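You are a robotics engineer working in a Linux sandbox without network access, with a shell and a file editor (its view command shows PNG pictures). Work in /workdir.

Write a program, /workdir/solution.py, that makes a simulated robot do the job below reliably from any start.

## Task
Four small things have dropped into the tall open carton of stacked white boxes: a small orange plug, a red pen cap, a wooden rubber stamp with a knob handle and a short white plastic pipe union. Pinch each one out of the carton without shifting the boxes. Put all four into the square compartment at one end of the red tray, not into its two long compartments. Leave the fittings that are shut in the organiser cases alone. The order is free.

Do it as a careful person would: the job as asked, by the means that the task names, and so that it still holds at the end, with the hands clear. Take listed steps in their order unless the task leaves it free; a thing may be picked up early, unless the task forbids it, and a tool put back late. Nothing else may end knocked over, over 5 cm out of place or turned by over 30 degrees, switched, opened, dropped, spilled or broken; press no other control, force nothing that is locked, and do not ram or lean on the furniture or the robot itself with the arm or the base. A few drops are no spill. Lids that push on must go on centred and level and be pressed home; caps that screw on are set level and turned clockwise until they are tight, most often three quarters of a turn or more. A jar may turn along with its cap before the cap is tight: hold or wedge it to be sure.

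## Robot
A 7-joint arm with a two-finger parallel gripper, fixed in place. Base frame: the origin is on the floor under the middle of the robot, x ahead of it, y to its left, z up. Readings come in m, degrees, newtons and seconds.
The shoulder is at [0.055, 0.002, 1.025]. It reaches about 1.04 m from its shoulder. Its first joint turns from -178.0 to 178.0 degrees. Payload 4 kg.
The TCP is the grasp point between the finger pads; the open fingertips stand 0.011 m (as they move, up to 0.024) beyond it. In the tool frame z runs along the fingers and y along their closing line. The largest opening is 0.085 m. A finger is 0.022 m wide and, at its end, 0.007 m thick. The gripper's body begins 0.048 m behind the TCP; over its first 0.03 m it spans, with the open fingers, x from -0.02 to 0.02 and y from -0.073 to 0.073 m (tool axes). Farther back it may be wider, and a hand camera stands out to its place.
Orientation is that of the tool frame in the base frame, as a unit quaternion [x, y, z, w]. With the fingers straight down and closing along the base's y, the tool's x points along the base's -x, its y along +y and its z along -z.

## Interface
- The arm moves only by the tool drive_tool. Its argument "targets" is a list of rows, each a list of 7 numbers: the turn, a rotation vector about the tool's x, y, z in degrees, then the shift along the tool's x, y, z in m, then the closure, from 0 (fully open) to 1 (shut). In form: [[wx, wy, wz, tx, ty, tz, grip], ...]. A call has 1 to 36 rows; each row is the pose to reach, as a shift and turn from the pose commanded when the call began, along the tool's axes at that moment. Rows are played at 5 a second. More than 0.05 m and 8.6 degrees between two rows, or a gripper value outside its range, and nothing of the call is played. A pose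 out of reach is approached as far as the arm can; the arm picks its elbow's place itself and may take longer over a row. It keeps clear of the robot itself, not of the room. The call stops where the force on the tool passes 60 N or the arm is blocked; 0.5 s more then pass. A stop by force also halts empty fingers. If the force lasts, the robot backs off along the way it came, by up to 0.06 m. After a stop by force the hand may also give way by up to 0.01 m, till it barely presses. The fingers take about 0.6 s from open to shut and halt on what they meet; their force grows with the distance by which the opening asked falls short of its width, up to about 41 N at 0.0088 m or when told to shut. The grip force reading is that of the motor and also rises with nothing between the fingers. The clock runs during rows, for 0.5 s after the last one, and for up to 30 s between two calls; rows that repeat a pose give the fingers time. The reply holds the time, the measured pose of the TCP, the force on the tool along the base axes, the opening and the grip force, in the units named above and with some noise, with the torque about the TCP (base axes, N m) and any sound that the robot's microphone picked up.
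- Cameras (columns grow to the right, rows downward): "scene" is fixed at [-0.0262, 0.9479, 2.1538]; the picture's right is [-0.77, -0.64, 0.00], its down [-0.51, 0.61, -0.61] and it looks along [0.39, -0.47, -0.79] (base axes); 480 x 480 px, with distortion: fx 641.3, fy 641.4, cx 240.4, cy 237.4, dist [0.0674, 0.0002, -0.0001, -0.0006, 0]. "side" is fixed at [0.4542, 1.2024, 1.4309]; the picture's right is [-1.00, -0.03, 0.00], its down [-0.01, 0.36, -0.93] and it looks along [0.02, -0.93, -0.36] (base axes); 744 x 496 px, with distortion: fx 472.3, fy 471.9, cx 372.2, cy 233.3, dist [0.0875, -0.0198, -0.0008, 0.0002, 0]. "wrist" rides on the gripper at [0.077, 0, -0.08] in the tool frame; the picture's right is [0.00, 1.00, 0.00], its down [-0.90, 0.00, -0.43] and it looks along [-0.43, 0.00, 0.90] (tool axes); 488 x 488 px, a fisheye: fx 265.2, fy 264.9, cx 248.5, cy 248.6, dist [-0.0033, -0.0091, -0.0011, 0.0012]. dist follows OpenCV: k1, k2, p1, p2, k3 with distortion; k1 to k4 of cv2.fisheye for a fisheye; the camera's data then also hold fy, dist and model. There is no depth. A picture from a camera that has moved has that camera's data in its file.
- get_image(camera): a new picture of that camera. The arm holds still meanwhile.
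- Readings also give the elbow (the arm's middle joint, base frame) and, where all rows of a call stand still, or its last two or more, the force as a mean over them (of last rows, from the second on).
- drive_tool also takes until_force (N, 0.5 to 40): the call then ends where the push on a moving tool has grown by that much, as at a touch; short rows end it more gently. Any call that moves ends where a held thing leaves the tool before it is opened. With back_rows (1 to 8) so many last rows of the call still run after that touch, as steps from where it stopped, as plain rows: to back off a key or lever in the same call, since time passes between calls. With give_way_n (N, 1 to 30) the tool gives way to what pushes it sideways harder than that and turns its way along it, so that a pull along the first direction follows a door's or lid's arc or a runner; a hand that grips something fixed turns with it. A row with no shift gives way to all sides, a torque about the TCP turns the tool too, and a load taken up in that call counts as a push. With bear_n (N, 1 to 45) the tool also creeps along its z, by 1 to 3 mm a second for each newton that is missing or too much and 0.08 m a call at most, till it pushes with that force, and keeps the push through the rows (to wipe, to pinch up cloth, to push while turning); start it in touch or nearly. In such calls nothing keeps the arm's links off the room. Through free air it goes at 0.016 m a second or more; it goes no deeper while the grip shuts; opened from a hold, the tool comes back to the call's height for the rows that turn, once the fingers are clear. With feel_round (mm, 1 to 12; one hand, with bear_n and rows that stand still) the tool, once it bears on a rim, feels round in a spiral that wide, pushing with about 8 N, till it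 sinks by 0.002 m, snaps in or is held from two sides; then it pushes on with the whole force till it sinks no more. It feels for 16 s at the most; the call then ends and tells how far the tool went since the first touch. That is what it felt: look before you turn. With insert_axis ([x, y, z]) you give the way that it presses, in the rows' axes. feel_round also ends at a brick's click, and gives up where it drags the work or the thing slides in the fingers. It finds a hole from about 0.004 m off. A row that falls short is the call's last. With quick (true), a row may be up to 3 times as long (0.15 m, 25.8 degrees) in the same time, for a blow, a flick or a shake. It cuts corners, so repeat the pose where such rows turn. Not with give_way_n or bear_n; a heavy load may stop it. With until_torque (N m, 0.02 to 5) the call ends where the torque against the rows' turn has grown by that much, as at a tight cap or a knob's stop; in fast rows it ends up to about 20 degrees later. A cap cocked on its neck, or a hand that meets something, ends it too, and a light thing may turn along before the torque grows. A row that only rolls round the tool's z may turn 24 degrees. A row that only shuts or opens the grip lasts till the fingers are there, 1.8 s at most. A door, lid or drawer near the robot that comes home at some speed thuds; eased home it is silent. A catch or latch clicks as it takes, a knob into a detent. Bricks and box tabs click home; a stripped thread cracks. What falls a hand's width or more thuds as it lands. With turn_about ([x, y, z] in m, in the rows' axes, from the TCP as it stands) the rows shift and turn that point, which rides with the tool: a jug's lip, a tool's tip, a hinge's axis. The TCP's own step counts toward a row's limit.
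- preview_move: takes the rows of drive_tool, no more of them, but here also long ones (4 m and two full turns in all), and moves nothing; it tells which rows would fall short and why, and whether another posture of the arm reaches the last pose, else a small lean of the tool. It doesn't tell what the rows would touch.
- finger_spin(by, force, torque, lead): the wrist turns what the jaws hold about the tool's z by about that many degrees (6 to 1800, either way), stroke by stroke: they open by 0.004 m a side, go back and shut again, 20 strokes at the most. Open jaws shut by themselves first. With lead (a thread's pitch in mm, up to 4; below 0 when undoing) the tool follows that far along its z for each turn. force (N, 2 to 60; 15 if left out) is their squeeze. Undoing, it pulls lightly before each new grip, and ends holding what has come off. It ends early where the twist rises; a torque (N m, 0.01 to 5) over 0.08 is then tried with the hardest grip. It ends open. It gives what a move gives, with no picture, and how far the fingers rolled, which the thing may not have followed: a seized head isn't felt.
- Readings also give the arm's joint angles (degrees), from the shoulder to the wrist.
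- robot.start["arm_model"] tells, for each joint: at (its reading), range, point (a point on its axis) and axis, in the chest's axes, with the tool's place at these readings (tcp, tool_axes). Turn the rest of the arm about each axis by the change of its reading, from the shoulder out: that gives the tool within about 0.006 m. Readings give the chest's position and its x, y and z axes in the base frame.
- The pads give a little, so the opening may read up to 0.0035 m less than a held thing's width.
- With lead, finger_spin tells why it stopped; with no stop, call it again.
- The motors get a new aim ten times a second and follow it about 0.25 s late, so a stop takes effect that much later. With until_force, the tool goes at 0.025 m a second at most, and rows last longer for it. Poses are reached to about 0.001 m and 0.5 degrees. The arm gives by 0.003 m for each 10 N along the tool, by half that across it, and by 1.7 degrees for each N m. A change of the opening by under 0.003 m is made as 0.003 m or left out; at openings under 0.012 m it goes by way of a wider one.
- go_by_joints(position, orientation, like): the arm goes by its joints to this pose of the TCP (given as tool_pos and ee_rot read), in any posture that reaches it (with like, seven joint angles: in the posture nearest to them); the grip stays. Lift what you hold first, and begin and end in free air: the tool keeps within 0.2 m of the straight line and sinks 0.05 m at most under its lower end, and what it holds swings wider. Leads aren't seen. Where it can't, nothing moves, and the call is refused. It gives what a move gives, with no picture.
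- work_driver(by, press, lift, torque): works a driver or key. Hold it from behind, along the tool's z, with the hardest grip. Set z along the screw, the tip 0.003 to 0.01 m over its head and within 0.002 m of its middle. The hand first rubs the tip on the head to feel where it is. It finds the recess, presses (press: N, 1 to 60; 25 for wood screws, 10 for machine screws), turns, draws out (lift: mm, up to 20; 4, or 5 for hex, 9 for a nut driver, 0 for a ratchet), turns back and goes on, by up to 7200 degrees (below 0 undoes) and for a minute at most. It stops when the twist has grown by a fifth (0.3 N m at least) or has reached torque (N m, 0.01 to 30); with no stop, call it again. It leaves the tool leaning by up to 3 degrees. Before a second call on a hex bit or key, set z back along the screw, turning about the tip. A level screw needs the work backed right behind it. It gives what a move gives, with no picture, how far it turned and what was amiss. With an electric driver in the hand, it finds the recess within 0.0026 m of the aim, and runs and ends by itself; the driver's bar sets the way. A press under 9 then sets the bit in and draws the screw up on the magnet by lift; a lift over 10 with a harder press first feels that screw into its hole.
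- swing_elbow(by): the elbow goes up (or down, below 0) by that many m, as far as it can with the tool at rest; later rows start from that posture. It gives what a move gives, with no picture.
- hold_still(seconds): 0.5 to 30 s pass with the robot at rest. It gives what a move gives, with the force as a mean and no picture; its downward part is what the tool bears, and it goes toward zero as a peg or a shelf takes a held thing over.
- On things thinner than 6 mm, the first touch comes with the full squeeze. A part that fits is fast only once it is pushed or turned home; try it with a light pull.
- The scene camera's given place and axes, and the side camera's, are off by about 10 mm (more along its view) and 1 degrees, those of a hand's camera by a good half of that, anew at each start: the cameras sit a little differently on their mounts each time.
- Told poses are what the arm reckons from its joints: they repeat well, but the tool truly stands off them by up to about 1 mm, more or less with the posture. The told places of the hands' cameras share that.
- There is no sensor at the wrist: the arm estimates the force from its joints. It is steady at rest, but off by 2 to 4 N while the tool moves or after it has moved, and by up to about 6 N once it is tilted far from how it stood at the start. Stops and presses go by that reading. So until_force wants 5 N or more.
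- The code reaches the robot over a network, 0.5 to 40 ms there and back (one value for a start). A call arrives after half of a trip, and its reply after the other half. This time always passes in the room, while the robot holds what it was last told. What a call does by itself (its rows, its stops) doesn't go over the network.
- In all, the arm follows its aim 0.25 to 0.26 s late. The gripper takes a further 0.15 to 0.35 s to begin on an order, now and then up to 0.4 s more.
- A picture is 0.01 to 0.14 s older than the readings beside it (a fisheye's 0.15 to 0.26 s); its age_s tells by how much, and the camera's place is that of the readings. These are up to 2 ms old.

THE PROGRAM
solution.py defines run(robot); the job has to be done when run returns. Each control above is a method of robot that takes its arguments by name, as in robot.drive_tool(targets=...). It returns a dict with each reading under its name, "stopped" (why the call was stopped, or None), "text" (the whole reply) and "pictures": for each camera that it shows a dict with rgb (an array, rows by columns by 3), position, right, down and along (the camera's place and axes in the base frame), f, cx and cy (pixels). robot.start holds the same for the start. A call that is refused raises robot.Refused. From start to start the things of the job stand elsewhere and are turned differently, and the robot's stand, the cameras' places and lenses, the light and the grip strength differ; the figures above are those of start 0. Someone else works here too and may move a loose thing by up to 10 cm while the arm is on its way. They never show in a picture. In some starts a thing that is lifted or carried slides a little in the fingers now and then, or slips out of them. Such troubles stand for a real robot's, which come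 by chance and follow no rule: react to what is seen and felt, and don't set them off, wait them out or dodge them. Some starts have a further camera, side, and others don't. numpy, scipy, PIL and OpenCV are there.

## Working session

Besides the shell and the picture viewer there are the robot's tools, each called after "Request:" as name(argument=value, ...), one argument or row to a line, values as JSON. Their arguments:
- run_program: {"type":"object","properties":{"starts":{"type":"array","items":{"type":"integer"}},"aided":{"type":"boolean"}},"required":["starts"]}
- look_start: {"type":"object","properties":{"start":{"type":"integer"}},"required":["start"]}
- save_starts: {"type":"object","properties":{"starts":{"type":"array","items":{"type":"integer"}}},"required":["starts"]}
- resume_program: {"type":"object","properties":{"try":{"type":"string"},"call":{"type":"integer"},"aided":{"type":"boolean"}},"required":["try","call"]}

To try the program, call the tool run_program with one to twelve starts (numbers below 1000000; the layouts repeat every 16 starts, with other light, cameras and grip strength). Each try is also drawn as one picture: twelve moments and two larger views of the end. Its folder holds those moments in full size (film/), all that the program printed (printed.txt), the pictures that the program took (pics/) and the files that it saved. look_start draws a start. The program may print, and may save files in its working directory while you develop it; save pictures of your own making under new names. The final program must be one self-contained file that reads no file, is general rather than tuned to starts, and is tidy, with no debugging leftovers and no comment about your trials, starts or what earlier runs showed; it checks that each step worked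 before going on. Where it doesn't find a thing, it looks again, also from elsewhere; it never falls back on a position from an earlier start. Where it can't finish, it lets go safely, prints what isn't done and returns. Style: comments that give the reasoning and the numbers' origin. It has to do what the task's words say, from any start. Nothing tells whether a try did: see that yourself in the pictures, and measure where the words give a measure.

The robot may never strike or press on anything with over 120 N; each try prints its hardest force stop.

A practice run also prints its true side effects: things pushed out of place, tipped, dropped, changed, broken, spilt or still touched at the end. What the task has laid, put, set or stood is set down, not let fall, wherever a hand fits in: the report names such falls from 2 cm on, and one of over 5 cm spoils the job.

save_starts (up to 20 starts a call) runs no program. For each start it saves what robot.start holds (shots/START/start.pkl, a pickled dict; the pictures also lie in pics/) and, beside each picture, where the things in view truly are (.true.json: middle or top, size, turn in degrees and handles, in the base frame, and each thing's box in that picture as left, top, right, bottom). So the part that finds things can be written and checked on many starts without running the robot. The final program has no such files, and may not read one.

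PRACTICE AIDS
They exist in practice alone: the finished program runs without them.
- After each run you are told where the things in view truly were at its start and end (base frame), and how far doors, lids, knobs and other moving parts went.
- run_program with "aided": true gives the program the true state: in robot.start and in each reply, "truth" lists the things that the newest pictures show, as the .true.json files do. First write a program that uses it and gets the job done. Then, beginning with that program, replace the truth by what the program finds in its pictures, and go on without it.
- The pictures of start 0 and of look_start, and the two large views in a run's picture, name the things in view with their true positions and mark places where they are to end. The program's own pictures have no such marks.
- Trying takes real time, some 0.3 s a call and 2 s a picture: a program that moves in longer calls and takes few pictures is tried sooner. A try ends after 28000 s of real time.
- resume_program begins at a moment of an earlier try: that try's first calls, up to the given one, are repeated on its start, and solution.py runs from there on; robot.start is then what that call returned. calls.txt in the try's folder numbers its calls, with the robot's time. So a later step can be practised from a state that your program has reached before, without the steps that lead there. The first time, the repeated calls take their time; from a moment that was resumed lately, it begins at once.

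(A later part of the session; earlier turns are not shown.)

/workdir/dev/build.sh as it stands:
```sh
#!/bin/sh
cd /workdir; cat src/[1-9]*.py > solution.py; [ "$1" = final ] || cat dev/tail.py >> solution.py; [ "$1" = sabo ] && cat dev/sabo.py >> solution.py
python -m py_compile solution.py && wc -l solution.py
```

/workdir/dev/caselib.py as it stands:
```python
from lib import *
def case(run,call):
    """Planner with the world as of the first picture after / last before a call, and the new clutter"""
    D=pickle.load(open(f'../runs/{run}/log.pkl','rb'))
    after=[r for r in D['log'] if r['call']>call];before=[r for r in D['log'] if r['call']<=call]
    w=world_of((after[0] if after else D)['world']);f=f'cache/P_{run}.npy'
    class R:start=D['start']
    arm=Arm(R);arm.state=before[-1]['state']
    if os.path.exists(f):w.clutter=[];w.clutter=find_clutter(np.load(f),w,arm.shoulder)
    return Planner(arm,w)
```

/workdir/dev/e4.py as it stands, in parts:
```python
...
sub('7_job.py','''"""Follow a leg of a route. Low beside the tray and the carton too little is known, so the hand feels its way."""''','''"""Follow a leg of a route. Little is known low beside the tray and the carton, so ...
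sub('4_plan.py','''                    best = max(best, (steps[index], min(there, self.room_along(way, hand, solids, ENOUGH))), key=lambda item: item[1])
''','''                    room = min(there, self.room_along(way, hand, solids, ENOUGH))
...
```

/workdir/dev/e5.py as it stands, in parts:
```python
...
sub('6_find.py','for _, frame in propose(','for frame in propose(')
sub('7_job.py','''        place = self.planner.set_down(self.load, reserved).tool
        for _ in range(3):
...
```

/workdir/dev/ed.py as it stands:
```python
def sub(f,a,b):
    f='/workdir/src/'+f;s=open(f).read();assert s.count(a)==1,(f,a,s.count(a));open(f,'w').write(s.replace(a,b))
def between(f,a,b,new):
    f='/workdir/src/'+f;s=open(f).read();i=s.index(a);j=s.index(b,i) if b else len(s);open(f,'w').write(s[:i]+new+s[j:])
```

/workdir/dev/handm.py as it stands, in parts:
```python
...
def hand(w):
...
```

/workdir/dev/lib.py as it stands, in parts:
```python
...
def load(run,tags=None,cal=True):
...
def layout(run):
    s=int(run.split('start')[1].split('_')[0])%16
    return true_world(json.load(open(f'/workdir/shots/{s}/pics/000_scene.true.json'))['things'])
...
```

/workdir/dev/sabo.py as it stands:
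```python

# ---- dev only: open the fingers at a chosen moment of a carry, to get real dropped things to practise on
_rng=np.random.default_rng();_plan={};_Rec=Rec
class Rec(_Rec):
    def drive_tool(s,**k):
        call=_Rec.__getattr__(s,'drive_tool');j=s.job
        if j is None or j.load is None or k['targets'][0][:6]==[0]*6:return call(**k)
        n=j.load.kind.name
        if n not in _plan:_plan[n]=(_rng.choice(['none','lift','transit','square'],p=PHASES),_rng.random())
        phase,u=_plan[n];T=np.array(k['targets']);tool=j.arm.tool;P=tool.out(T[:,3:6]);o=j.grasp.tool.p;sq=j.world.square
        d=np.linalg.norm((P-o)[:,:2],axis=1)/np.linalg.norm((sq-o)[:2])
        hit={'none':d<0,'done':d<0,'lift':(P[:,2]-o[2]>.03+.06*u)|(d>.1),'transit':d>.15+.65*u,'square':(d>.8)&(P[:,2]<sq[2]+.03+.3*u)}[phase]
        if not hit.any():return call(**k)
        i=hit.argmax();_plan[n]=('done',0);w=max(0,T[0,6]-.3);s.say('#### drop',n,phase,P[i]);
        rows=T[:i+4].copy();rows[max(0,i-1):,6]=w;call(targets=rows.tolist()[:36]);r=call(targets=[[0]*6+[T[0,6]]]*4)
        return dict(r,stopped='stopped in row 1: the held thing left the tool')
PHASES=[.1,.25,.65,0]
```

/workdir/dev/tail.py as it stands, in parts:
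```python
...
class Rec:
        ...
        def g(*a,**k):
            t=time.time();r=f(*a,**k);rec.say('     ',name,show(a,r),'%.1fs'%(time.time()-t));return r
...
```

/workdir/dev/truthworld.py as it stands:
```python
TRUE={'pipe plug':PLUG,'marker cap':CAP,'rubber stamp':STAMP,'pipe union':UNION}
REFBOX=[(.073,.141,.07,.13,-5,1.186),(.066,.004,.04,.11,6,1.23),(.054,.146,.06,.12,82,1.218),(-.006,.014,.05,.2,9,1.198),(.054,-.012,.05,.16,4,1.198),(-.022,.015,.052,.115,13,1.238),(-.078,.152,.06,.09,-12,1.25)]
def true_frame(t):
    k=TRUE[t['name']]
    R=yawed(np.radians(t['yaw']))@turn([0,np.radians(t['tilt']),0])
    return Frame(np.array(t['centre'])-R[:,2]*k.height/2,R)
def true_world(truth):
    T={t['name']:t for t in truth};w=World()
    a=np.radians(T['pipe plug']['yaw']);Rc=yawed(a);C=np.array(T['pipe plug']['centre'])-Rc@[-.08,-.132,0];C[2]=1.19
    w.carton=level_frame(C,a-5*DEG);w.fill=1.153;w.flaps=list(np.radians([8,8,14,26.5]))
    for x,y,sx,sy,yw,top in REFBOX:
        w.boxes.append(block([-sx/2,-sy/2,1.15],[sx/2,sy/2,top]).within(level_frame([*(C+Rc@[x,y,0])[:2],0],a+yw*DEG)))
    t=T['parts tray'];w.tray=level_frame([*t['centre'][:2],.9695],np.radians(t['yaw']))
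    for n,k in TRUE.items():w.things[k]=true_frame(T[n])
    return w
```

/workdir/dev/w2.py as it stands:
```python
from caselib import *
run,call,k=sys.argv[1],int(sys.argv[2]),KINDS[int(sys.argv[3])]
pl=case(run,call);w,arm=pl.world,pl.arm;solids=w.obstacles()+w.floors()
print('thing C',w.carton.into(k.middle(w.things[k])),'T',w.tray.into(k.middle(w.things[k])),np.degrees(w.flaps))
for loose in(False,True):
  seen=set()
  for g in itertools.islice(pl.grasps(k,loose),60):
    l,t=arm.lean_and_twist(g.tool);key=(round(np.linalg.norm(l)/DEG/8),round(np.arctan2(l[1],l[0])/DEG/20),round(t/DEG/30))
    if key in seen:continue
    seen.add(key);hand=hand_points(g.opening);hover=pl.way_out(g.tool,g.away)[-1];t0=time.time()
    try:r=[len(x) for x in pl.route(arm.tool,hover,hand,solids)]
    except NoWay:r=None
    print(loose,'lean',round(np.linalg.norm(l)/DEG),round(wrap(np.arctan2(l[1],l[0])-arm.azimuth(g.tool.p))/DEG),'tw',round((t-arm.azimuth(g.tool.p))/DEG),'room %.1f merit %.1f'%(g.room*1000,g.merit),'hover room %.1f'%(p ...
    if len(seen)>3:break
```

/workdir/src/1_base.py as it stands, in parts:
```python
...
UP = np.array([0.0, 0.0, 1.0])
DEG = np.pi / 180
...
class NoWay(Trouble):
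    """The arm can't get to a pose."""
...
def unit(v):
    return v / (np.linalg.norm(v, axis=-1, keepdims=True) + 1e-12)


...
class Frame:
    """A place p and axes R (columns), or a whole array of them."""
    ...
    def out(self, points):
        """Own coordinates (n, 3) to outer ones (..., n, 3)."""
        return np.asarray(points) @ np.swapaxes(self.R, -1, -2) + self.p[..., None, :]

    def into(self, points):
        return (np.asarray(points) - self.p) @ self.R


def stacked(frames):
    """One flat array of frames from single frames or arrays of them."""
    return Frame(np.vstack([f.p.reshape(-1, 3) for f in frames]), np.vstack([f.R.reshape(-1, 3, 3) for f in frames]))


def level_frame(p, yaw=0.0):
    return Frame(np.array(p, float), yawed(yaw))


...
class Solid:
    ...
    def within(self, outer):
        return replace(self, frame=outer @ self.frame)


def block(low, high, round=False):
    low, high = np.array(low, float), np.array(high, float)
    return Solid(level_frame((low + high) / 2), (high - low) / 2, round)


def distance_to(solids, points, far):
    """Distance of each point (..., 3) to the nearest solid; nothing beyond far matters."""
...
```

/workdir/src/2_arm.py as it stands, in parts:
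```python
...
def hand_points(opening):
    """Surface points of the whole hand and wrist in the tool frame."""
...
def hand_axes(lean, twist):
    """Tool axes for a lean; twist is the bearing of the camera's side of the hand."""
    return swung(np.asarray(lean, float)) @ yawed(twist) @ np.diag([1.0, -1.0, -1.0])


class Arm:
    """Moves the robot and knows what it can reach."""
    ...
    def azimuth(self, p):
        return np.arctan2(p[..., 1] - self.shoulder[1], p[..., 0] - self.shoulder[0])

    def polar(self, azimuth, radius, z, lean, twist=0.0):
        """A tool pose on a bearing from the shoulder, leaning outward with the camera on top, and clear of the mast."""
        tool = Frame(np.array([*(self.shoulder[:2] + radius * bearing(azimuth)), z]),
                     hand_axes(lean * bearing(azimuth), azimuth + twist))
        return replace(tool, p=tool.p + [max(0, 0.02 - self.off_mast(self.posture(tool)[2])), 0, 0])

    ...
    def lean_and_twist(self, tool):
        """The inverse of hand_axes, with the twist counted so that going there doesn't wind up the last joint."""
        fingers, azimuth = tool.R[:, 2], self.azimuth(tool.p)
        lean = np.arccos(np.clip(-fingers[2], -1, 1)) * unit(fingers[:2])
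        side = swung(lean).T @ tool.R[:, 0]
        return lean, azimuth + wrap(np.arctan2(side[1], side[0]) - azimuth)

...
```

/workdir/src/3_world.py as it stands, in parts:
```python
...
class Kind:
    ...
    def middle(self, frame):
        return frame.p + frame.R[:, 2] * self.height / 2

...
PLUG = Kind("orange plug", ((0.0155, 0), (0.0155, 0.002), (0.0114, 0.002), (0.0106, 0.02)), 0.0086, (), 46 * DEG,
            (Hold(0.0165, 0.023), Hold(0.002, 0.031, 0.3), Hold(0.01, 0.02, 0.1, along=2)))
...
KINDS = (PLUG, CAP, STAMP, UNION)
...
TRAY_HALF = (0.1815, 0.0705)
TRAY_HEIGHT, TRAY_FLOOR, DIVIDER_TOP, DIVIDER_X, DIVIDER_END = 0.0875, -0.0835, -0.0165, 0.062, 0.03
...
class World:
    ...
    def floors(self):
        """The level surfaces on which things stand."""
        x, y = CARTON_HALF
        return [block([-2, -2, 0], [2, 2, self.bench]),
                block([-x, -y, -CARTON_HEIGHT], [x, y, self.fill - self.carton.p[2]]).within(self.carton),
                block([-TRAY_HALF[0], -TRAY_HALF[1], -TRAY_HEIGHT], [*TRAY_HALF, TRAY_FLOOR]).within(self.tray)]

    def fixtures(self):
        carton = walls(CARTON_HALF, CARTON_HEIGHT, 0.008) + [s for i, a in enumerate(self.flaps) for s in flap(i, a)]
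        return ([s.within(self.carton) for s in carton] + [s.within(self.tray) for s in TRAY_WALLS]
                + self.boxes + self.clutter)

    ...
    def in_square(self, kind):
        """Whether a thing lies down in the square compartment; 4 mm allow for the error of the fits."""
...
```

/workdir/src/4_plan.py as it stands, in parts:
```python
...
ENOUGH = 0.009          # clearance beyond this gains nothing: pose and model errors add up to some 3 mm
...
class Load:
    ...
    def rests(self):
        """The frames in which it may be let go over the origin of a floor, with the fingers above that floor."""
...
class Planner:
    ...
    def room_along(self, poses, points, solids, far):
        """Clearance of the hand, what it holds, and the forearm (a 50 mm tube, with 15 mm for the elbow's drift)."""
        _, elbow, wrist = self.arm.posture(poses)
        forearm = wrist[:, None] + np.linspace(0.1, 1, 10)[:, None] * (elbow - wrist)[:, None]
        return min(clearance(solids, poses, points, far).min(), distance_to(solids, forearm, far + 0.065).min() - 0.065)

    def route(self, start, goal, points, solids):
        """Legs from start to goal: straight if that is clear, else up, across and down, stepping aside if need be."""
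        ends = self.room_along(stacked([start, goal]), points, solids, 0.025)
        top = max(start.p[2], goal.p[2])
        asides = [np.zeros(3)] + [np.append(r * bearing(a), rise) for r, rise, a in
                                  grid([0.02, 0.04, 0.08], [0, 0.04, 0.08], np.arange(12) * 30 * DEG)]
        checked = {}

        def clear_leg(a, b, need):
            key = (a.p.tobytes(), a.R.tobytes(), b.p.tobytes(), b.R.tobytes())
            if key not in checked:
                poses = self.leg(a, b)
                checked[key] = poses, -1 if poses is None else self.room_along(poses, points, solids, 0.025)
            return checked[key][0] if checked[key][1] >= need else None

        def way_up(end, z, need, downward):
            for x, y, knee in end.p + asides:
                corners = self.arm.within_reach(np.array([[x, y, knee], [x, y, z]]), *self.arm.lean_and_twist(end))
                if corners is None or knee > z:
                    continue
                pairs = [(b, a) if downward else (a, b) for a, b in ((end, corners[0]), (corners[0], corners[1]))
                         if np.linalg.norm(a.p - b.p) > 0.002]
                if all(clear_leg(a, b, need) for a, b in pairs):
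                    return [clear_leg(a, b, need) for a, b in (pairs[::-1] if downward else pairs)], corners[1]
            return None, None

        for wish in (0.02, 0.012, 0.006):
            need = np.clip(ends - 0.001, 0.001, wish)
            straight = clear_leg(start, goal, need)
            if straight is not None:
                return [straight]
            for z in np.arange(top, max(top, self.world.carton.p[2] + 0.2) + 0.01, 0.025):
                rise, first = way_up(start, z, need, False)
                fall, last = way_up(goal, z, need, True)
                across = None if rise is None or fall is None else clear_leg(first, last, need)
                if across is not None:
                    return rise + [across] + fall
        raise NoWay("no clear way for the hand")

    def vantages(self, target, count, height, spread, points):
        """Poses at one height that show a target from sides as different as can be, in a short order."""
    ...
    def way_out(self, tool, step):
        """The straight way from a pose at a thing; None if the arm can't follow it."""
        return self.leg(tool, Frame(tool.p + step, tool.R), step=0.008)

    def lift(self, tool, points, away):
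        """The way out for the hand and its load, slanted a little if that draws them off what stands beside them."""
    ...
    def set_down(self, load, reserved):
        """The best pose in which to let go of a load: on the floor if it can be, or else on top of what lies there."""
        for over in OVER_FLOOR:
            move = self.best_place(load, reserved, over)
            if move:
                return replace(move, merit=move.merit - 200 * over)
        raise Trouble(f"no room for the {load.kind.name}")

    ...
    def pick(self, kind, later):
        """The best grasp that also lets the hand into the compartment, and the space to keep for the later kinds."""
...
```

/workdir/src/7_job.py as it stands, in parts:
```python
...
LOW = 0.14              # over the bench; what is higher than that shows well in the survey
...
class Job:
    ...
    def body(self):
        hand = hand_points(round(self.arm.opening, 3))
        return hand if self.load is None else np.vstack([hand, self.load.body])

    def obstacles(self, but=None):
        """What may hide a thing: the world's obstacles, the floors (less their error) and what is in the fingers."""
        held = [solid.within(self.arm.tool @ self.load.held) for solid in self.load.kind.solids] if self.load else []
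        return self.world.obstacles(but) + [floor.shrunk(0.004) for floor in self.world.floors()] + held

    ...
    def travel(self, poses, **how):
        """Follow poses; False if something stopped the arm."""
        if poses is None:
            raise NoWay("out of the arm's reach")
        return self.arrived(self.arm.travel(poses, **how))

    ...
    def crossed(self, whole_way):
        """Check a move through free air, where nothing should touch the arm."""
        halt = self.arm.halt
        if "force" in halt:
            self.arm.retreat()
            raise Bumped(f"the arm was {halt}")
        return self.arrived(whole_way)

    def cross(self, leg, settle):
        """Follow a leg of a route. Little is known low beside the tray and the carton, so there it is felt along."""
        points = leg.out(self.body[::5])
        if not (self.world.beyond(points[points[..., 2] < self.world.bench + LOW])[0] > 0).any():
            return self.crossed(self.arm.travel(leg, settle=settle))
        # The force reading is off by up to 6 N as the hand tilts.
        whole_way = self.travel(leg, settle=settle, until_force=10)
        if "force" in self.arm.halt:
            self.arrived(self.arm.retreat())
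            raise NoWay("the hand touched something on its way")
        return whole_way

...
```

```bash
cd /workdir/dev; cat > drops.py <<'E'
"""things dropped at random on the bench between carton and tray, or in the long compartments"""
from lib import *
def make(seed):
    rng=np.random.default_rng(seed);s=int(rng.integers(16))
    class R:start=pickle.load(open(f'../shots/{s}/start.pkl','rb'))
    arm=Arm(R);w=layout(f'start{s}');c=w.carton;w.flaps=list(np.radians([10,14,20,31]));k=KINDS[rng.choice(4,p=[.35,.35,.15,.15])]
    w.clutter=[block([-.55,-.5,-.308],[-.262,-.05,-.185]).within(c),block([-.55,-.22,-.308],[-.29,.3,-.01]).within(c),block([-.55,.235,-.308],[.3,.5,.2]).within(c)]
    w.things={};S=w.fixtures()
    while True:
        p=c.out([[rng.uniform(-.18,.12),rng.uniform(-.42,-.22),0]])[0];inside=(np.abs(w.tray.into(p)[:2])<TRAY_HALF).all();p[2]=w.bench+.004*inside
        f=level_frame(p,rng.uniform(0,6.3))@k.rests[int(rng.random()<(.5 if k is PLUG else .9))];w.things={k:f}
        if distance_to(S,f.out(k.points),.01).min()>.0005 and not w.in_square(k):break
    return Planner(arm,w),k,f'{seed} L{s} {k.name[-4:]} {"tray" if inside else c.into(k.middle(f))[:2].round(2)}'
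def attempt(pl,k):
    w,arm=pl.world,pl.arm
    try:
        r='G';g,_=pl.pick(k,[]);hand=hand_points(g.opening);hover=pl.way_out(g.tool,g.away)[-1]
        r='W';top=arm.polar(arm.azimuth(w.tray.p),.4,1.3,30*DEG);pl.route(top,hover,hand,w.obstacles()+w.floors())
        r='O';del w.things[k];body=np.vstack([hand_points(round(g.load.width,3)),g.load.body]);up=pl.lift(g.tool,body,g.away)[-1]
        p=pl.set_down(g.load,[]);over=pl.way_out(p.tool,.137*UP)[-1];pl.route(up,over,body,w.obstacles()+w.floors());r='ok'
    except Trouble as e:r='R' if 'no room' in str(e) else r
    return r
if __name__=='__main__':
  for seed in map(int,sys.argv[1:]):
    pl,k,name=make(seed);t=time.time();print(attempt(pl,k),name,'%.0fs'%(time.time()-t),flush=True)
E
timeout 570 python drops.py $(seq 0 2 79) > o1.txt & timeout 570 python drops.py $(seq 1 2 79) > o2.txt; wait; cat o1.txt o2.txt > drops0.txt; awk '{print $1, ($5=="tray"?"tray":"bench")}' drops0.txt | sort | uniq -c; grep -v '^ok' drops0.txt | sort
```

```text
     23 G bench
      5 G tray
      3 O bench
      7 W bench
     32 ok bench
     10 ok tray
G 0 L13 plug [ 0.   -0.27] 1s
G 14 L2  cap [ 0.03 -0.25] 3s
G 16 L8  cap tray 3s
G 17 L11 plug [-0.05 -0.3 ] 3s
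G 23 L0  cap [-0.02 -0.25] 5s
G 26 L13 plug [-0.16 -0.28] 1s
G 27 L0 plug [-0.15 -0.24] 2s
G 30 L1  cap [-0.15 -0.3 ] 2s
G 31 L8 plug [ 0.02 -0.33] 8s
G 35 L1  cap [ 0.1  -0.23] 3s
G 36 L6  cap [-0.02 -0.24] 4s
G 37 L2  cap [-0.16 -0.28] 3s
G 39 L15  cap [-0.14 -0.36] 1s
G 41 L10 tamp [ 0.08 -0.27] 10s
G 46 L8 plug [-0.1 -0.3] 3s
G 49 L0  cap tray 4s
G 5 L10 tamp [-0.14 -0.28] 3s
G 51 L6 plug [ 0.06 -0.27] 3s
G 57 L1  cap [-0.05 -0.27] 4s
G 58 L8 nion [-0.03 -0.29] 7s
G 60 L2 plug [-0.16 -0.22] 1s
G 64 L8  cap tray 2s
G 65 L2  cap [-0.07 -0.25] 3s
G 69 L0  cap tray 10s
G 7 L15 nion [-0.18 -0.26] 3s
G 75 L10 plug [ 0.02 -0.28] 1s
G 77 L0  cap tray 4s
G 9 L6 plug [ 0.   -0.26] 1s
O 55 L15 nion [-0.08 -0.3 ] 24s
O 61 L6 tamp [-0.1  -0.31] 17s
O 68 L7 tamp [ 0.02 -0.29] 19s
W 13 L14 nion [-0.09 -0.26] 23s
W 21 L4  cap [-0.12 -0.29] 8s
W 22 L12 plug [-0.15 -0.29] 1s
W 45 L14  cap [ 0.05 -0.26] 2s
W 50 L12 tamp [-0.16 -0.31] 2s
W 66 L15  cap [-0.16 -0.3 ] 8s
W 74 L3  cap [ 0.02 -0.29] 10s
```

```bash
cd /workdir/dev; cp -r ../src ../src_012; cat > e6.py <<'E'
from ed import *
sub('4_plan.py','''    def route(self, start, goal, points, solids):
        """Legs from start to goal: straight if that is clear, else up, across and down, stepping aside if need be."""
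''','''    def route(self, start, goal, points, solids):
        """Clear legs from start to goal for the hand and its load (points)."""
        with suppress(NoWay):
            return self.plain_route(start, goal, points, solids)
        out, back = self.escape(start, points, solids), self.escape(goal, points, solids)[::-1]
        return [*map(self.leg, out, out[1:]), *self.plain_route(out[-1], back[0], points, solids),
                *map(self.leg, back, back[1:])]

    def escape(self, end, points, solids):
        """Poses from a hemmed-in one, as under a flap, to one from where the hand can go straight up.

        They are found by a random tree over place, lean and twist, with a turn counted by how far it moves the hand.
        """
        need = np.clip(self.room_along(stacked([end]), points, solids, ENOUGH) - 0.001, 0.001, 0.006)

        def clear(leg):
            return leg is not None and self.room_along(leg, points, solids, ENOUGH) >= need

        def free(pose):
            return clear(self.way_out(pose, max(self.world.carton.p[2] + 0.05 - pose.p[2], 0) * UP))

        if free(end):
            return [end]
        levers = np.array([1, 1, 1, 0.15, 0.15, 0.05])
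        states, paths = [np.hstack([end.p, *self.arm.lean_and_twist(end)]) * levers], [[end]]
        for target in np.random.default_rng(self.searches).normal(states[0] + np.pad(0.05 * UP, (0, 3)), 0.07, (1500, 6)):
            nearest = np.linalg.norm(states - target, axis=1).argmin()
            state = states[nearest] + 0.025 * unit(target - states[nearest])
            p, lean, twist = np.split(state / levers, [3, 5])
            leg = self.leg(paths[nearest][-1], Frame(p, hand_axes(lean, twist[0])))
            if clear(leg) and self.leg(leg[-1], paths[nearest][-1]) is not None:
                states.append(state)
                paths.append(paths[nearest] + [leg[-1]])
                if free(leg[-1]):
                    return paths[-1]
        raise NoWay("no clear way for the hand")

    def plain_route(self, start, goal, points, solids):
        """Legs from start to goal: straight if that is clear, else up, across and down, stepping aside if need be."""
''')
E
python e6.py; python drops.py 55 61 68 13 21 > o1.txt & python drops.py 22 45 50 66 74 > o2.txt; wait; cat o1.txt o2.txt; python w2.py 011_start65 141 1 | cut -c1-200 & python w2.py 011_start69 92 0 > o2.txt; wait; cat o2.txt
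```

```text
ok 55 L15 nion [-0.08 -0.3 ] 27s
O 61 L6 tamp [-0.1  -0.31] 22s
ok 68 L7 tamp [ 0.02 -0.29] 21s
ok 13 L14 nion [-0.09 -0.26] 28s
ok 21 L4  cap [-0.12 -0.29] 12s
ok 22 L12 plug [-0.15 -0.29] 2s
ok 45 L14  cap [ 0.05 -0.26] 3s
ok 50 L12 tamp [-0.16 -0.31] 4s
ok 66 L15  cap [-0.16 -0.3 ] 13s
ok 74 L3  cap [ 0.02 -0.29] 11s
thing C [ 0.0581  0.2665 -0.3075] T [ 0.009   0.1931 -0.0843] [20. 30. 10. 14.]
True lean 26 -95 tw 153 room 6.5 merit -2.8 hover room 6.6 q [ 51.  66.   0.  18.  25. 103. 144.] [31, 3, 6, 6] 3.3s
True lean 26 -98 tw 34 room 5.8 merit -2.8 hover room 5.8 q [ 51.  66.   0.  18.  25. 103.  25.] [19, 12, 4, 5, 6, 8] 3.2s
True lean 30 -55 tw 158 room 6.5 merit -2.8 hover room 6.5 q [ 53.  48.   0.  60.  31.  65. 133.] [27, 5, 5, 3, 3, 7, 6, 4] 5.2s
True lean 27 -98 tw 37 room 6.4 merit -2.9 hover room 6.4 q [ 52.  67.   0.  18.  26. 104.  28.] [21, 3, 8, 8, 4] 2.9s
thing C [ 0.003   0.2651 -0.2982] T [ 0.0659  0.1882 -0.0775] [20. 32. 10. 42.]
True lean 38 -21 tw 139 room 5.8 merit -2.5 hover room 6.3 q [ 34.  12.   0. 130.  74.  22.  57.] [41, 11, 2, 3, 2, 3, 4, 3, 3, 5, 3, 4] 10.0s
True lean 35 -16 tw 144 room 3.2 merit -3.1 hover room 3.2 q [ 30.  10.   0. 129.  59.  18.  79.] [50, 14, 2, 6, 10, 6, 5, 5] 4.2s
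True lean 41 -30 tw 143 room 2.2 merit -3.3 hover room 2.3 q [ 43.  14.   0. 129.  76.  33.  53.] [41, 11, 2, 2, 4, 6, 2, 3, 4, 5] 4.7s
True lean 40 72 tw -87 room 2.3 merit -3.7 hover room 3.8 q [ -7.  29.   0. 103. -46.  63. -35.] [63, 11, 4, 6, 6, 9, 7, 4, 4, 7] 9.0s
```

```bash
cd /workdir/dev; cat > e7.py <<'E'
from ed import *
between('7_job.py','    def cross(self, leg, settle):','        # The force reading is off','''    def cross(self, leg, settle):
        """Follow a leg of a route. Low over the bench it is narrow and less is known, so there the hand feels its way."""
        points = self.world.tray.into(leg.out(self.body[::5]))
        if (np.abs(points[points[..., 2] < LOW - TRAY_HEIGHT, :2]) < TRAY_HALF).all():
            return self.crossed(self.arm.travel(leg, settle=settle))
''')
sub('7_job.py','Low over the bench it is narrow and less is known, so there the hand feels its way.','Low beside the tray less is known, so there the hand feels its way.')
sub('4_plan.py','''        for target in np.random.default_rng(self.searches).normal(states[0] + np.pad(0.05 * UP, (0, 3)), 0.07, (1500, 6)):
''','''        for target in states[0] + np.random.default_rng(self.searches).normal([0, 0, 0.05, 0, 0, 0], 0.07, (1500, 6)):
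''')
E
python e7.py; awk 'length>120' ../src/*.py; sed -i 's/^PHASES=.*/PHASES=[.35,.1,.55,0]/; s/d>.15+.65\*u/d>.3+.4*u/' sabo.py; ./build.sh sabo
```

```text
2249 solution.py
```

Request:
run_program(
  starts=[81,83,85,87,92,95],
  aided=true,
)

```text
start 81: the program ran to its end; ended at 571 s after 250 calls; force stops 0; side effects: case f cap was dropped, not set down; picture: runs/013_start81/film.png
truly, at the start (base frame, m): pipe plug middle [0.672, 0.318, 1.163], turned -135.0 degrees; parts tray middle [0.453, 0.552, 0.926], turned -135.0 degrees; rubber stamp middle [0.548, 0.209, 1.192], turned -45.0 degrees; marker cap middle [0.577, 0.271, 1.174], turned -135.0 degrees; pipe union middle [0.75, 0.267, 1.193], turned 146.0 degrees; right tall carton flap middle [0.596, 0.075, 1.117], turned to 262.0 degrees (shut 0.0, open 190.0); hose kit box middle [0.591, 0.207, 1.108], turned -140.0 degrees; relay box middle [0.662, 0.138, 1.176], turned -131.0 degrees; diode box middle [0.664, 0.118, 1.212], turned -129.0 degrees; hose kit box middle [0.726, 0.046, 1.11], turned -140.0 degrees; breaker box middle [0.757, 0.017, 1.171], turned -140.0 degrees; level sender box middle [0.723, 0.164, 1.177], turned -126.0 degrees; tall carton middle [0.709, 0.168, 1.035], turned -135.0 degrees; front tall carton flap middle [0.545, 0.359, 1.117], turned to 243.5 degrees (shut 0.0, open 190.0); lamp box middle [0.774, 0.028, 1.202], turned -53.0 degrees; solenoid box middle [0.735, 0.173, 1.218], turned -122.0 degrees
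truly, at the end (base frame, m): pipe plug middle [0.474, 0.439, 0.892], turned -124.0 degrees; parts tray middle [0.454, 0.552, 0.926], turned -135.0 degrees; rubber stamp middle [0.344, 0.48, 0.901], turned -52.0 degrees; marker cap middle [0.337, 0.506, 0.895], turned -26.0 degrees; pipe union middle [0.392, 0.46, 0.926], turned 113.0 degrees; front tall carton flap middle [0.546, 0.359, 1.117], turned to 243.8 degrees (shut 0.0, open 190.0); hose kit box middle [0.691, 0.291, 1.108], turned -140.0 degrees; hose kit box middle [0.591, 0.207, 1.108], turned -140.0 degrees; right taped organiser latch middle [0.688, 0.714, 0.969], turned to -0.0 degrees (shut 0.0, open 75.0); relay box middle [0.662, 0.138, 1.176], turned -131.0 degrees; right flat organiser latch middle [0.658, 0.713, 0.892], turned to -0.0 degrees (shut 0.0, open 75.0); level sender box middle [0.723, 0.164, 1.177], turned -126.0 degrees; tall carton middle [0.709, 0.168, 1.035], turned -135.0 degrees; solenoid box middle [0.735, 0.173, 1.218], turned -122.0 degrees; diode box middle [0.664, 0.118, 1.212], turned -129.0 degrees; hose barb middle [0.779, 0.626, 0.926], turned -116.0 degrees
truly, parts that move: right tall carton flap turns from 0 (shut) to 190 (open) degrees: 262 at the start, 262 to 262 on the way, 262 at the end; front tall carton flap turns from 0 (shut) to 190 (open) degrees: 243.5 at the start, 243.5 to 243.8 on the way, 243.8 at the end; left tall carton flap turns from 0 (shut) to 190 (open) degrees: 256 at the start, 256 to 256 on the way, 256 at the end; back tall carton flap turns from 0 (shut) to 190 (open) degrees: 262 at the start, 262 to 262 on the way, 262 at the end; right taped organiser latch turns from 0 (shut) to 75 (open) degrees: -0 at the start, -0 to -0 on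 the way, -0 at the end; right flat organiser latch turns from 0 (shut) to 75 (open) degrees: -0 at the start, -0 to -0 on the way, -0 at the end; right slim organiser latch turns from 0 (shut) to 75 (open) degrees: -0 at the start, -0 to -0 on the way, -0 at the end; right bottom organiser latch turns from 0 (shut) to 75 (open) degrees: -0 at the start, -0 to -0 on the way, -0 at the end
the orange plug slipped; looking again
no clear grasp for the orange plug; looking again
no clear grasp for the orange plug; looking again
the red pen cap slipped; looking again
no clear grasp for the red pen cap; looking again
no clear grasp for the red pen cap; looking again
the rubber stamp slipped; looking again
no clear grasp for the orange plug; looking again
no clear grasp for the orange plug; looking again
no clear grasp for the orange plug; looking again
Not seen in the square compartment: orange plug

start 83: the program ran to its end; ended at 365 s after 170 calls; force stops 0; side effects: none; picture: runs/013_start83/film.png
truly, at the start (base frame, m): pipe plug middle [0.672, 0.318, 1.163], turned -135.0 degrees; parts tray middle [0.453, 0.552, 0.926], turned -135.0 degrees; rubber stamp middle [0.548, 0.209, 1.192], turned -45.0 degrees; marker cap middle [0.577, 0.271, 1.174], turned -135.0 degrees; pipe union middle [0.798, 0.218, 1.196], turned -37.0 degrees; right tall carton flap middle [0.596, 0.075, 1.117], turned to 262.0 degrees (shut 0.0, open 190.0); hose kit box middle [0.591, 0.207, 1.108], turned -140.0 degrees; relay box middle [0.662, 0.138, 1.176], turned -131.0 degrees; diode box middle [0.664, 0.118, 1.212], turned -129.0 degrees; hose kit box middle [0.726, 0.046, 1.11], turned -140.0 degrees; breaker box middle [0.757, 0.017, 1.171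], turned -140.0 degrees; level sender box middle [0.723, 0.164, 1.177], turned -126.0 degrees; tall carton middle [0.709, 0.168, 1.035], turned -135.0 degrees; lamp box middle [0.774, 0.028, 1.202], turned -53.0 degrees; front tall carton flap middle [0.545, 0.359, 1.117], turned to 243.5 degrees (shut 0.0, open 190.0); solenoid box middle [0.735, 0.173, 1.218], turned -122.0 degrees
truly, at the end (base frame, m): pipe plug middle [0.379, 0.482, 0.896], turned -173.0 degrees; parts tray middle [0.453, 0.552, 0.926], turned -135.0 degrees; rubber stamp middle [0.338, 0.464, 0.925], turned -20.0 degrees; marker cap middle [0.346, 0.498, 0.907], turned -38.0 degrees; pipe union middle [0.395, 0.444, 0.926], turned -124.0 degrees; front tall carton flap middle [0.545, 0.359, 1.117], turned to 243.6 degrees (shut 0.0, open 190.0); hose kit box middle [0.591, 0.207, 1.108], turned -140.0 degrees; right taped organiser latch middle [0.688, 0.714, 0.969], turned to -0.0 degrees (shut 0.0, open 75.0)
truly, parts that move: right tall carton flap turns from 0 (shut) to 190 (open) degrees: 262 at the start, 262 to 262 on the way, 262 at the end; front tall carton flap turns from 0 (shut) to 190 (open) degrees: 243.5 at the start, 243.5 to 243.6 on the way, 243.6 at the end; left tall carton flap turns from 0 (shut) to 190 (open) degrees: 256 at the start, 256 to 256.1 on the way, 256.1 at the end; back tall carton flap turns from 0 (shut) to 190 (open) degrees: 262 at the start, 262 to 262 on the way, 262 at the end; right taped organiser latch turns from 0 (shut) to 75 (open) degrees: -0 at the start, -0 to -0 on the way, -0 at the end; right flat organiser latch turns from 0 (shut) to 75 (open) degrees: -0 at the start, -0 to -0 on the way, -0 at the end; right slim organiser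 latch turns from 0 (shut) to 75 (open) degrees: -0 at the start, -0 to -0 on the way, -0 at the end
the orange plug slipped; looking again
All four things are in the square compartment.

start 85: the program ran to its end; ended at 1537 s after 609 calls; force stops 0; side effects: marker/cap on the floor; marker/cap was dropped, not set down; pipe union was dropped, not set down; picture: runs/013_start85/film.png
truly, at the start (base frame, m): pipe plug middle [0.566, 0.283, 1.163], turned -45.0 degrees; parts tray middle [0.332, 0.064, 0.926], turned -45.0 degrees; rubber stamp middle [0.675, 0.159, 1.192], turned 45.0 degrees; marker cap middle [0.613, 0.188, 1.174], turned -45.0 degrees; pipe union middle [0.627, 0.389, 1.193], turned 70.0 degrees; front tall carton flap middle [0.525, 0.156, 1.117], turned to 243.5 degrees (shut 0.0, open 190.0); hose kit box middle [0.677, 0.202, 1.108], turned -50.0 degrees; hose kit box middle [0.593, 0.302, 1.108], turned -50.0 degrees; right tall carton flap middle [0.809, 0.207, 1.117], turned to 262.0 degrees (shut 0.0, open 190.0); relay box middle [0.745, 0.273, 1.176], turned -41.0 degrees
truly, at the end (base frame, m): pipe plug middle [0.345, -0.052, 0.896], turned 55.0 degrees; parts tray middle [0.335, 0.045, 0.926], turned -53.0 degrees; rubber stamp middle [0.428, -0.07, 0.901], turned -84.0 degrees; marker cap middle [1.522, -0.316, 0.008], turned 147.0 degrees; pipe union middle [0.434, -0.023, 0.926], turned -11.0 degrees; front tall carton flap middle [0.525, 0.157, 1.117], turned to 243.8 degrees (shut 0.0, open 190.0); hose kit box middle [0.677, 0.202, 1.108], turned -50.0 degrees; hose kit box middle [0.593, 0.302, 1.108], turned -50.0 degrees; relay box middle [0.745, 0.273, 1.176], turned -41.0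 degrees; right tall carton flap middle [0.809, 0.207, 1.117], turned to 262.0 degrees (shut 0.0, open 190.0); diode box middle [0.766, 0.275, 1.212], turned -39.0 degrees; level sender box middle [0.72, 0.334, 1.177], turned -36.0 degrees; tall carton middle [0.716, 0.32, 1.035], turned -45.0 degrees; solenoid box middle [0.71, 0.346, 1.218], turned -32.0 degrees; left tall carton flap middle [0.616, 0.438, 1.114], turned to 256.0 degrees (shut 0.0, open 190.0)
truly, parts that move: front tall carton flap turns from 0 (shut) to 190 (open) degrees: 243.5 at the start, 243.5 to 243.8 on the way, 243.8 at the end; right tall carton flap turns from 0 (shut) to 190 (open) degrees: 262 at the start, 262 to 262 on the way, 262 at the end; right grey organiser latch turns from 0 (shut) to 75 (open) degrees: -0 at the start, -0 to -0 on the way, -0 at the end; left tall carton flap turns from 0 (shut) to 190 (open) degrees: 256 at the start, 256 to 256 on the way, 256 at the end; right scuffed organiser latch turns from 0 (shut) to 75 (open) degrees: -0 at the start, -0 to -0 on the way, -0 at the end; right taped organiser latch turns from 0 (shut) to 75 (open) degrees: -0 at the start, -0 to -0 on the way, -0 at the end; right slim organiser latch turns from 0 (shut) to 75 (open) degrees: -0 at the start, -0 to -0 on the way, -0 at the end; right flat organiser latch turns from 0 (shut) to 75 (open) degrees: -0 at the start, -0 to -0 on the way, -0 at the end
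the red pen cap slipped; looking again
the red pen cap wasn't found; looking again
no clear way for the hand; looking again
no clear way for the hand; looking again
no clear way for the hand; looking again
no clear way for the hand; looking again
no clear way for the hand; looking again
no clear way for the hand; looking again
the pipe union slipped; looking again
the pipe union doesn't go down into the compartment; looking again
the red pen cap wasn't found; looking again
no clear grasp for the orange plug; looking again
Not seen in the square compartment: red pen cap

start 87: the program ran to its end; ended at 498 s after 227 calls; force stops 0; side effects: none; picture: runs/013_start87/film.png
truly, at the start (base frame, m): pipe plug middle [0.566, 0.354, 1.163], turned -45.0 degrees; parts tray middle [0.332, 0.134, 0.926], turned -45.0 degrees; rubber stamp middle [0.675, 0.23, 1.192], turned 45.0 degrees; marker cap middle [0.613, 0.259, 1.174], turned -45.0 degrees; pipe union middle [0.629, 0.46, 1.193], turned 122.0 degrees; front tall carton flap middle [0.525, 0.227, 1.117], turned to 243.5 degrees (shut 0.0, open 190.0); hose kit box middle [0.677, 0.273, 1.108], turned -50.0 degrees
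truly, at the end (base frame, m): pipe plug middle [0.403, 0.069, 0.896], turned -125.0 degrees; parts tray middle [0.332, 0.134, 0.926], turned -45.0 degrees; rubber stamp middle [0.402, 0.018, 0.925], turned -45.0 degrees; marker cap middle [0.448, 0.03, 0.907], turned -110.0 degrees; pipe union middle [0.444, 0.065, 0.926], turned 167.0 degrees; front tall carton flap middle [0.525, 0.227, 1.117], turned to 243.7 degrees (shut 0.0, open 190.0); hose kit box middle [0.677, 0.273, 1.108], turned -50.0 degrees; hose kit box middle [0.593, 0.373, 1.108], turned -50.0 degrees; right tall carton flap middle [0.809, 0.278, 1.117], turned to 262.0 degrees (shut 0.0, open 190.0); relay box middle [0.745, 0.343, 1.176], turned -41.0 degrees; diode box middle [0.766, 0.346, 1.212], turned -39.0 degrees; level sender box middle [0.72, 0.405, 1.177], turned -36.0 degrees; tall carton middle [0.716, 0.39, 1.035], turned -45.0 degrees; solenoid box middle [0.71, 0.417, 1.218], turned -32.0 degrees
truly, parts that move: front tall carton flap turns from 0 (shut) to 190 (open) degrees: 243.5 at the start, 243.5 to 243.7 on the way, 243.7 at the end; right grey organiser latch turns from 0 (shut) to 75 (open) degrees: -0 at the start, -0 to -0 on the way, -0 at the end; right taped organiser latch turns from 0 (shut) to 75 (open) degrees: -0 at the start, -0 to -0 on the way, -0 at the end; left tall carton flap turns from 0 (shut) to 190 (open) degrees: 256 at the start, 256 to 256.1 on the way, 256.1 at the end; right tall carton flap turns from 0 (shut) to 190 (open) degrees: 262 at the start, 262 to 262 on the way, 262 at the end; right scuffed organiser latch turns from 0 (shut) to 75 (open) degrees: -0 at the start, -0 to -0 on the way, -0 at the end; right flat organiser latch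 turns from 0 (shut) to 75 (open) degrees: -0 at the start, -0 to -0 on the way, -0 at the end; right slim organiser latch turns from 0 (shut) to 75 (open) degrees: -0 at the start, -0 to -0 on the way, -0 at the end
the rubber stamp slipped; looking again
the pipe union slipped; looking again
All four things are in the square compartment.

start 92: the program ran to its end; ended at 962 s after 416 calls; force stops 0; side effects: stamp on the floor; pipe union was dropped, not set down; stamp was dropped, not set down; picture: runs/013_start92/film.png
truly, at the start (base frame, m): pipe plug middle [0.7, -0.2, 1.163], turned -180.0 degrees; parts tray middle [0.71, 0.12, 0.926], turned 180.0 degrees; rubber stamp middle [0.535, -0.19, 1.192], turned -90.0 degrees; marker cap middle [0.6, -0.166, 1.174], turned -180.0 degrees; pipe union middle [0.726, -0.303, 1.193], turned 163.0 degrees; front tall carton flap middle [0.64, -0.082, 1.117], turned to 243.5 degrees (shut 0.0, open 190.0); hose kit box middle [0.565, -0.222, 1.108], turned 175.0 degrees; hose kit box middle [0.694, -0.233, 1.108], turned 175.0 degrees; right tall carton flap middle [0.474, -0.319, 1.117], turned to 262.0 degrees (shut 0.0, open 190.0); relay box middle [0.566, -0.32, 1.176], turned -176.0 degrees
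truly, at the end (base frame, m): pipe plug middle [0.57, 0.123, 0.896], turned -171.0 degrees; parts tray middle [0.709, 0.123, 0.926], turned 179.0 degrees; rubber stamp middle [-0.598, 0.822, 0.024], turned -160.0 degrees; marker cap middle [0.617, 0.118, 0.907], turned -168.0 degrees; pipe union middle [0.585, 0.169, 0.926], turned 55.0 degrees; front tall carton flap middle [0.64, -0.082, 1.117], turned to 243.6 degrees (shut 0.0, open 190.0); hose kit box middle [0.694, -0.233, 1.108], turned 175.0 degrees; hose kit box middle [0.565, -0.222, 1.108], turned 175.0 degrees; right taped organiser latch middle [0.991, 0.068, 0.969], turned to -0.0 degrees (shut 0.0, open 75.0); right flat organiser latch middle [0.97, 0.089, 0.892], turned to -0.0 degrees (shut 0.0, open 75.0); relay box middle [0.566, -0.32, 1.176], turned -176.0 degrees; hose barb middle [0.993, -0.058, 0.926], turned -161.0 degrees; drain plug middle [0.984, -0.11, 0.926], turned -163.0 degrees; level sender box middle [0.627, -0.346, 1.177], turned -171.0 degrees; tall carton middle [0.62, -0.332, 1.035], turned 180.0 degrees; hex nut middle [0.956, -0.107, 0.87], turned -178.0 degrees
truly, parts that move: front tall carton flap turns from 0 (shut) to 190 (open) degrees: 243.5 at the start, 243.5 to 243.6 on the way, 243.6 at the end; right tall carton flap turns from 0 (shut) to 190 (open) degrees: 262 at the start, 262 to 262 on the way, 262 at the end; left tall carton flap turns from 0 (shut) to 190 (open) degrees: 256 at the start, 256 to 256 on the way, 256 at the end; back tall carton flap turns from 0 (shut) to 190 (open) degrees: 262 at the start, 262 to 262 on the way, 262 at the end; right taped organiser latch turns from 0 (shut) to 75 (open) degrees: -0 at the start, -0 to -0 on the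 way, -0 at the end; right flat organiser latch turns from 0 (shut) to 75 (open) degrees: -0 at the start, -0 to -0 on the way, -0 at the end; taped organiser lid turns from 0 (shut) to 115 (open) degrees: 2.3 at the start, 2.3 to 2.3 on the way, 2.3 at the end; right grey organiser latch turns from 0 (shut) to 75 (open) degrees: -0 at the start, -0 to -0 on the way, -0 at the end
the carton isn't in view; looking from elsewhere
the rubber stamp slipped; looking again
the rubber stamp wasn't found; looking again
the pipe union slipped; looking again
the rubber stamp wasn't found; looking again
Not seen in the square compartment: rubber stamp

start 95: the program ran to its end; ended at 671 s after 263 calls; force stops 0; side effects: none; picture: runs/013_start95/film.png
truly, at the start (base frame, m): pipe plug middle [0.636, 0.424, 1.163], turned -135.0 degrees; parts tray middle [0.417, 0.658, 0.926], turned -135.0 degrees; rubber stamp middle [0.513, 0.315, 1.192], turned -45.0 degrees; marker cap middle [0.542, 0.377, 1.174], turned -135.0 degrees; pipe union middle [0.701, 0.401, 1.193], turned -37.0 degrees; right tall carton flap middle [0.561, 0.181, 1.117], turned to 262.0 degrees (shut 0.0, open 190.0); diode box middle [0.629, 0.224, 1.212], turned -129.0 degrees; hose kit box middle [0.556, 0.313, 1.108], turned -140.0 degrees; relay box middle [0.626, 0.245, 1.176], turned -131.0 degrees; hose kit box middle [0.691, 0.152, 1.11], turned -140.0 degrees; breaker box middle [0.721, 0.123, 1.171], turned -140.0 degrees; lamp box middle [0.739, 0.134, 1.202], turned -53.0 degrees; level sender box middle [0.688, 0.27, 1.177], turned -126.0 degrees; tall carton middle [0.673, 0.274, 1.035], turned -135.0 degrees; solenoid box middle [0.699, 0.279, 1.218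], turned -122.0 degrees; front tall carton flap middle [0.51, 0.465, 1.117], turned to 243.5 degrees (shut 0.0, open 190.0)
truly, at the end (base frame, m): pipe plug middle [0.678, 0.356, 1.163], turned -134.0 degrees; parts tray middle [0.416, 0.659, 0.926], turned -136.0 degrees; rubber stamp middle [0.345, 0.544, 0.901], turned -173.0 degrees; marker cap middle [0.278, 0.559, 0.894], turned 44.0 degrees; pipe union middle [0.312, 0.603, 0.926], turned 56.0 degrees; front tall carton flap middle [0.511, 0.464, 1.116], turned to 244.5 degrees (shut 0.0, open 190.0); hose kit box middle [0.556, 0.313, 1.108], turned -140.0 degrees
truly, parts that move: right tall carton flap turns from 0 (shut) to 190 (open) degrees: 262 at the start, 262 to 262 on the way, 262 at the end; front tall carton flap turns from 0 (shut) to 190 (open) degrees: 243.5 at the start, 242.8 to 244.5 on the way, 244.5 at the end; left tall carton flap turns from 0 (shut) to 190 (open) degrees: 256 at the start, 256 to 256 on the way, 256 at the end; back tall carton flap turns from 0 (shut) to 190 (open) degrees: 262 at the start, 262 to 262 on the way, 262 at the end; right taped organiser latch turns from 0 (shut) to 75 (open) degrees: -0 at the start, -0 to -0 on the way, -0 at the end; right flat organiser latch turns from 0 (shut) to 75 (open) degrees: -0 at the start, -0 to -0 on the way, -0 at the end; right slim organiser latch turns from 0 (shut) to 75 (open) degrees: -0 at the start, -0 to -0 on the way, -0 at the end; right bottom organiser latch turns from 0 (shut) to 75 (open) degrees: -0 at the start, -0 to -0 on the way, -0 at the end
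no clear grasp for the orange plug; looking again
no clear grasp for the orange plug; looking again
no clear grasp for the orange plug; looking again
the red pen cap slipped; looking again
the hand was stopped on its way down to the red pen cap; looking again
the red pen cap slipped; looking again
the rubber stamp slipped; looking again
no clear grasp for the orange plug; looking again
no clear grasp for the orange plug; looking again
no clear grasp for the orange plug; looking again
Not seen in the square compartment: orange plug
```

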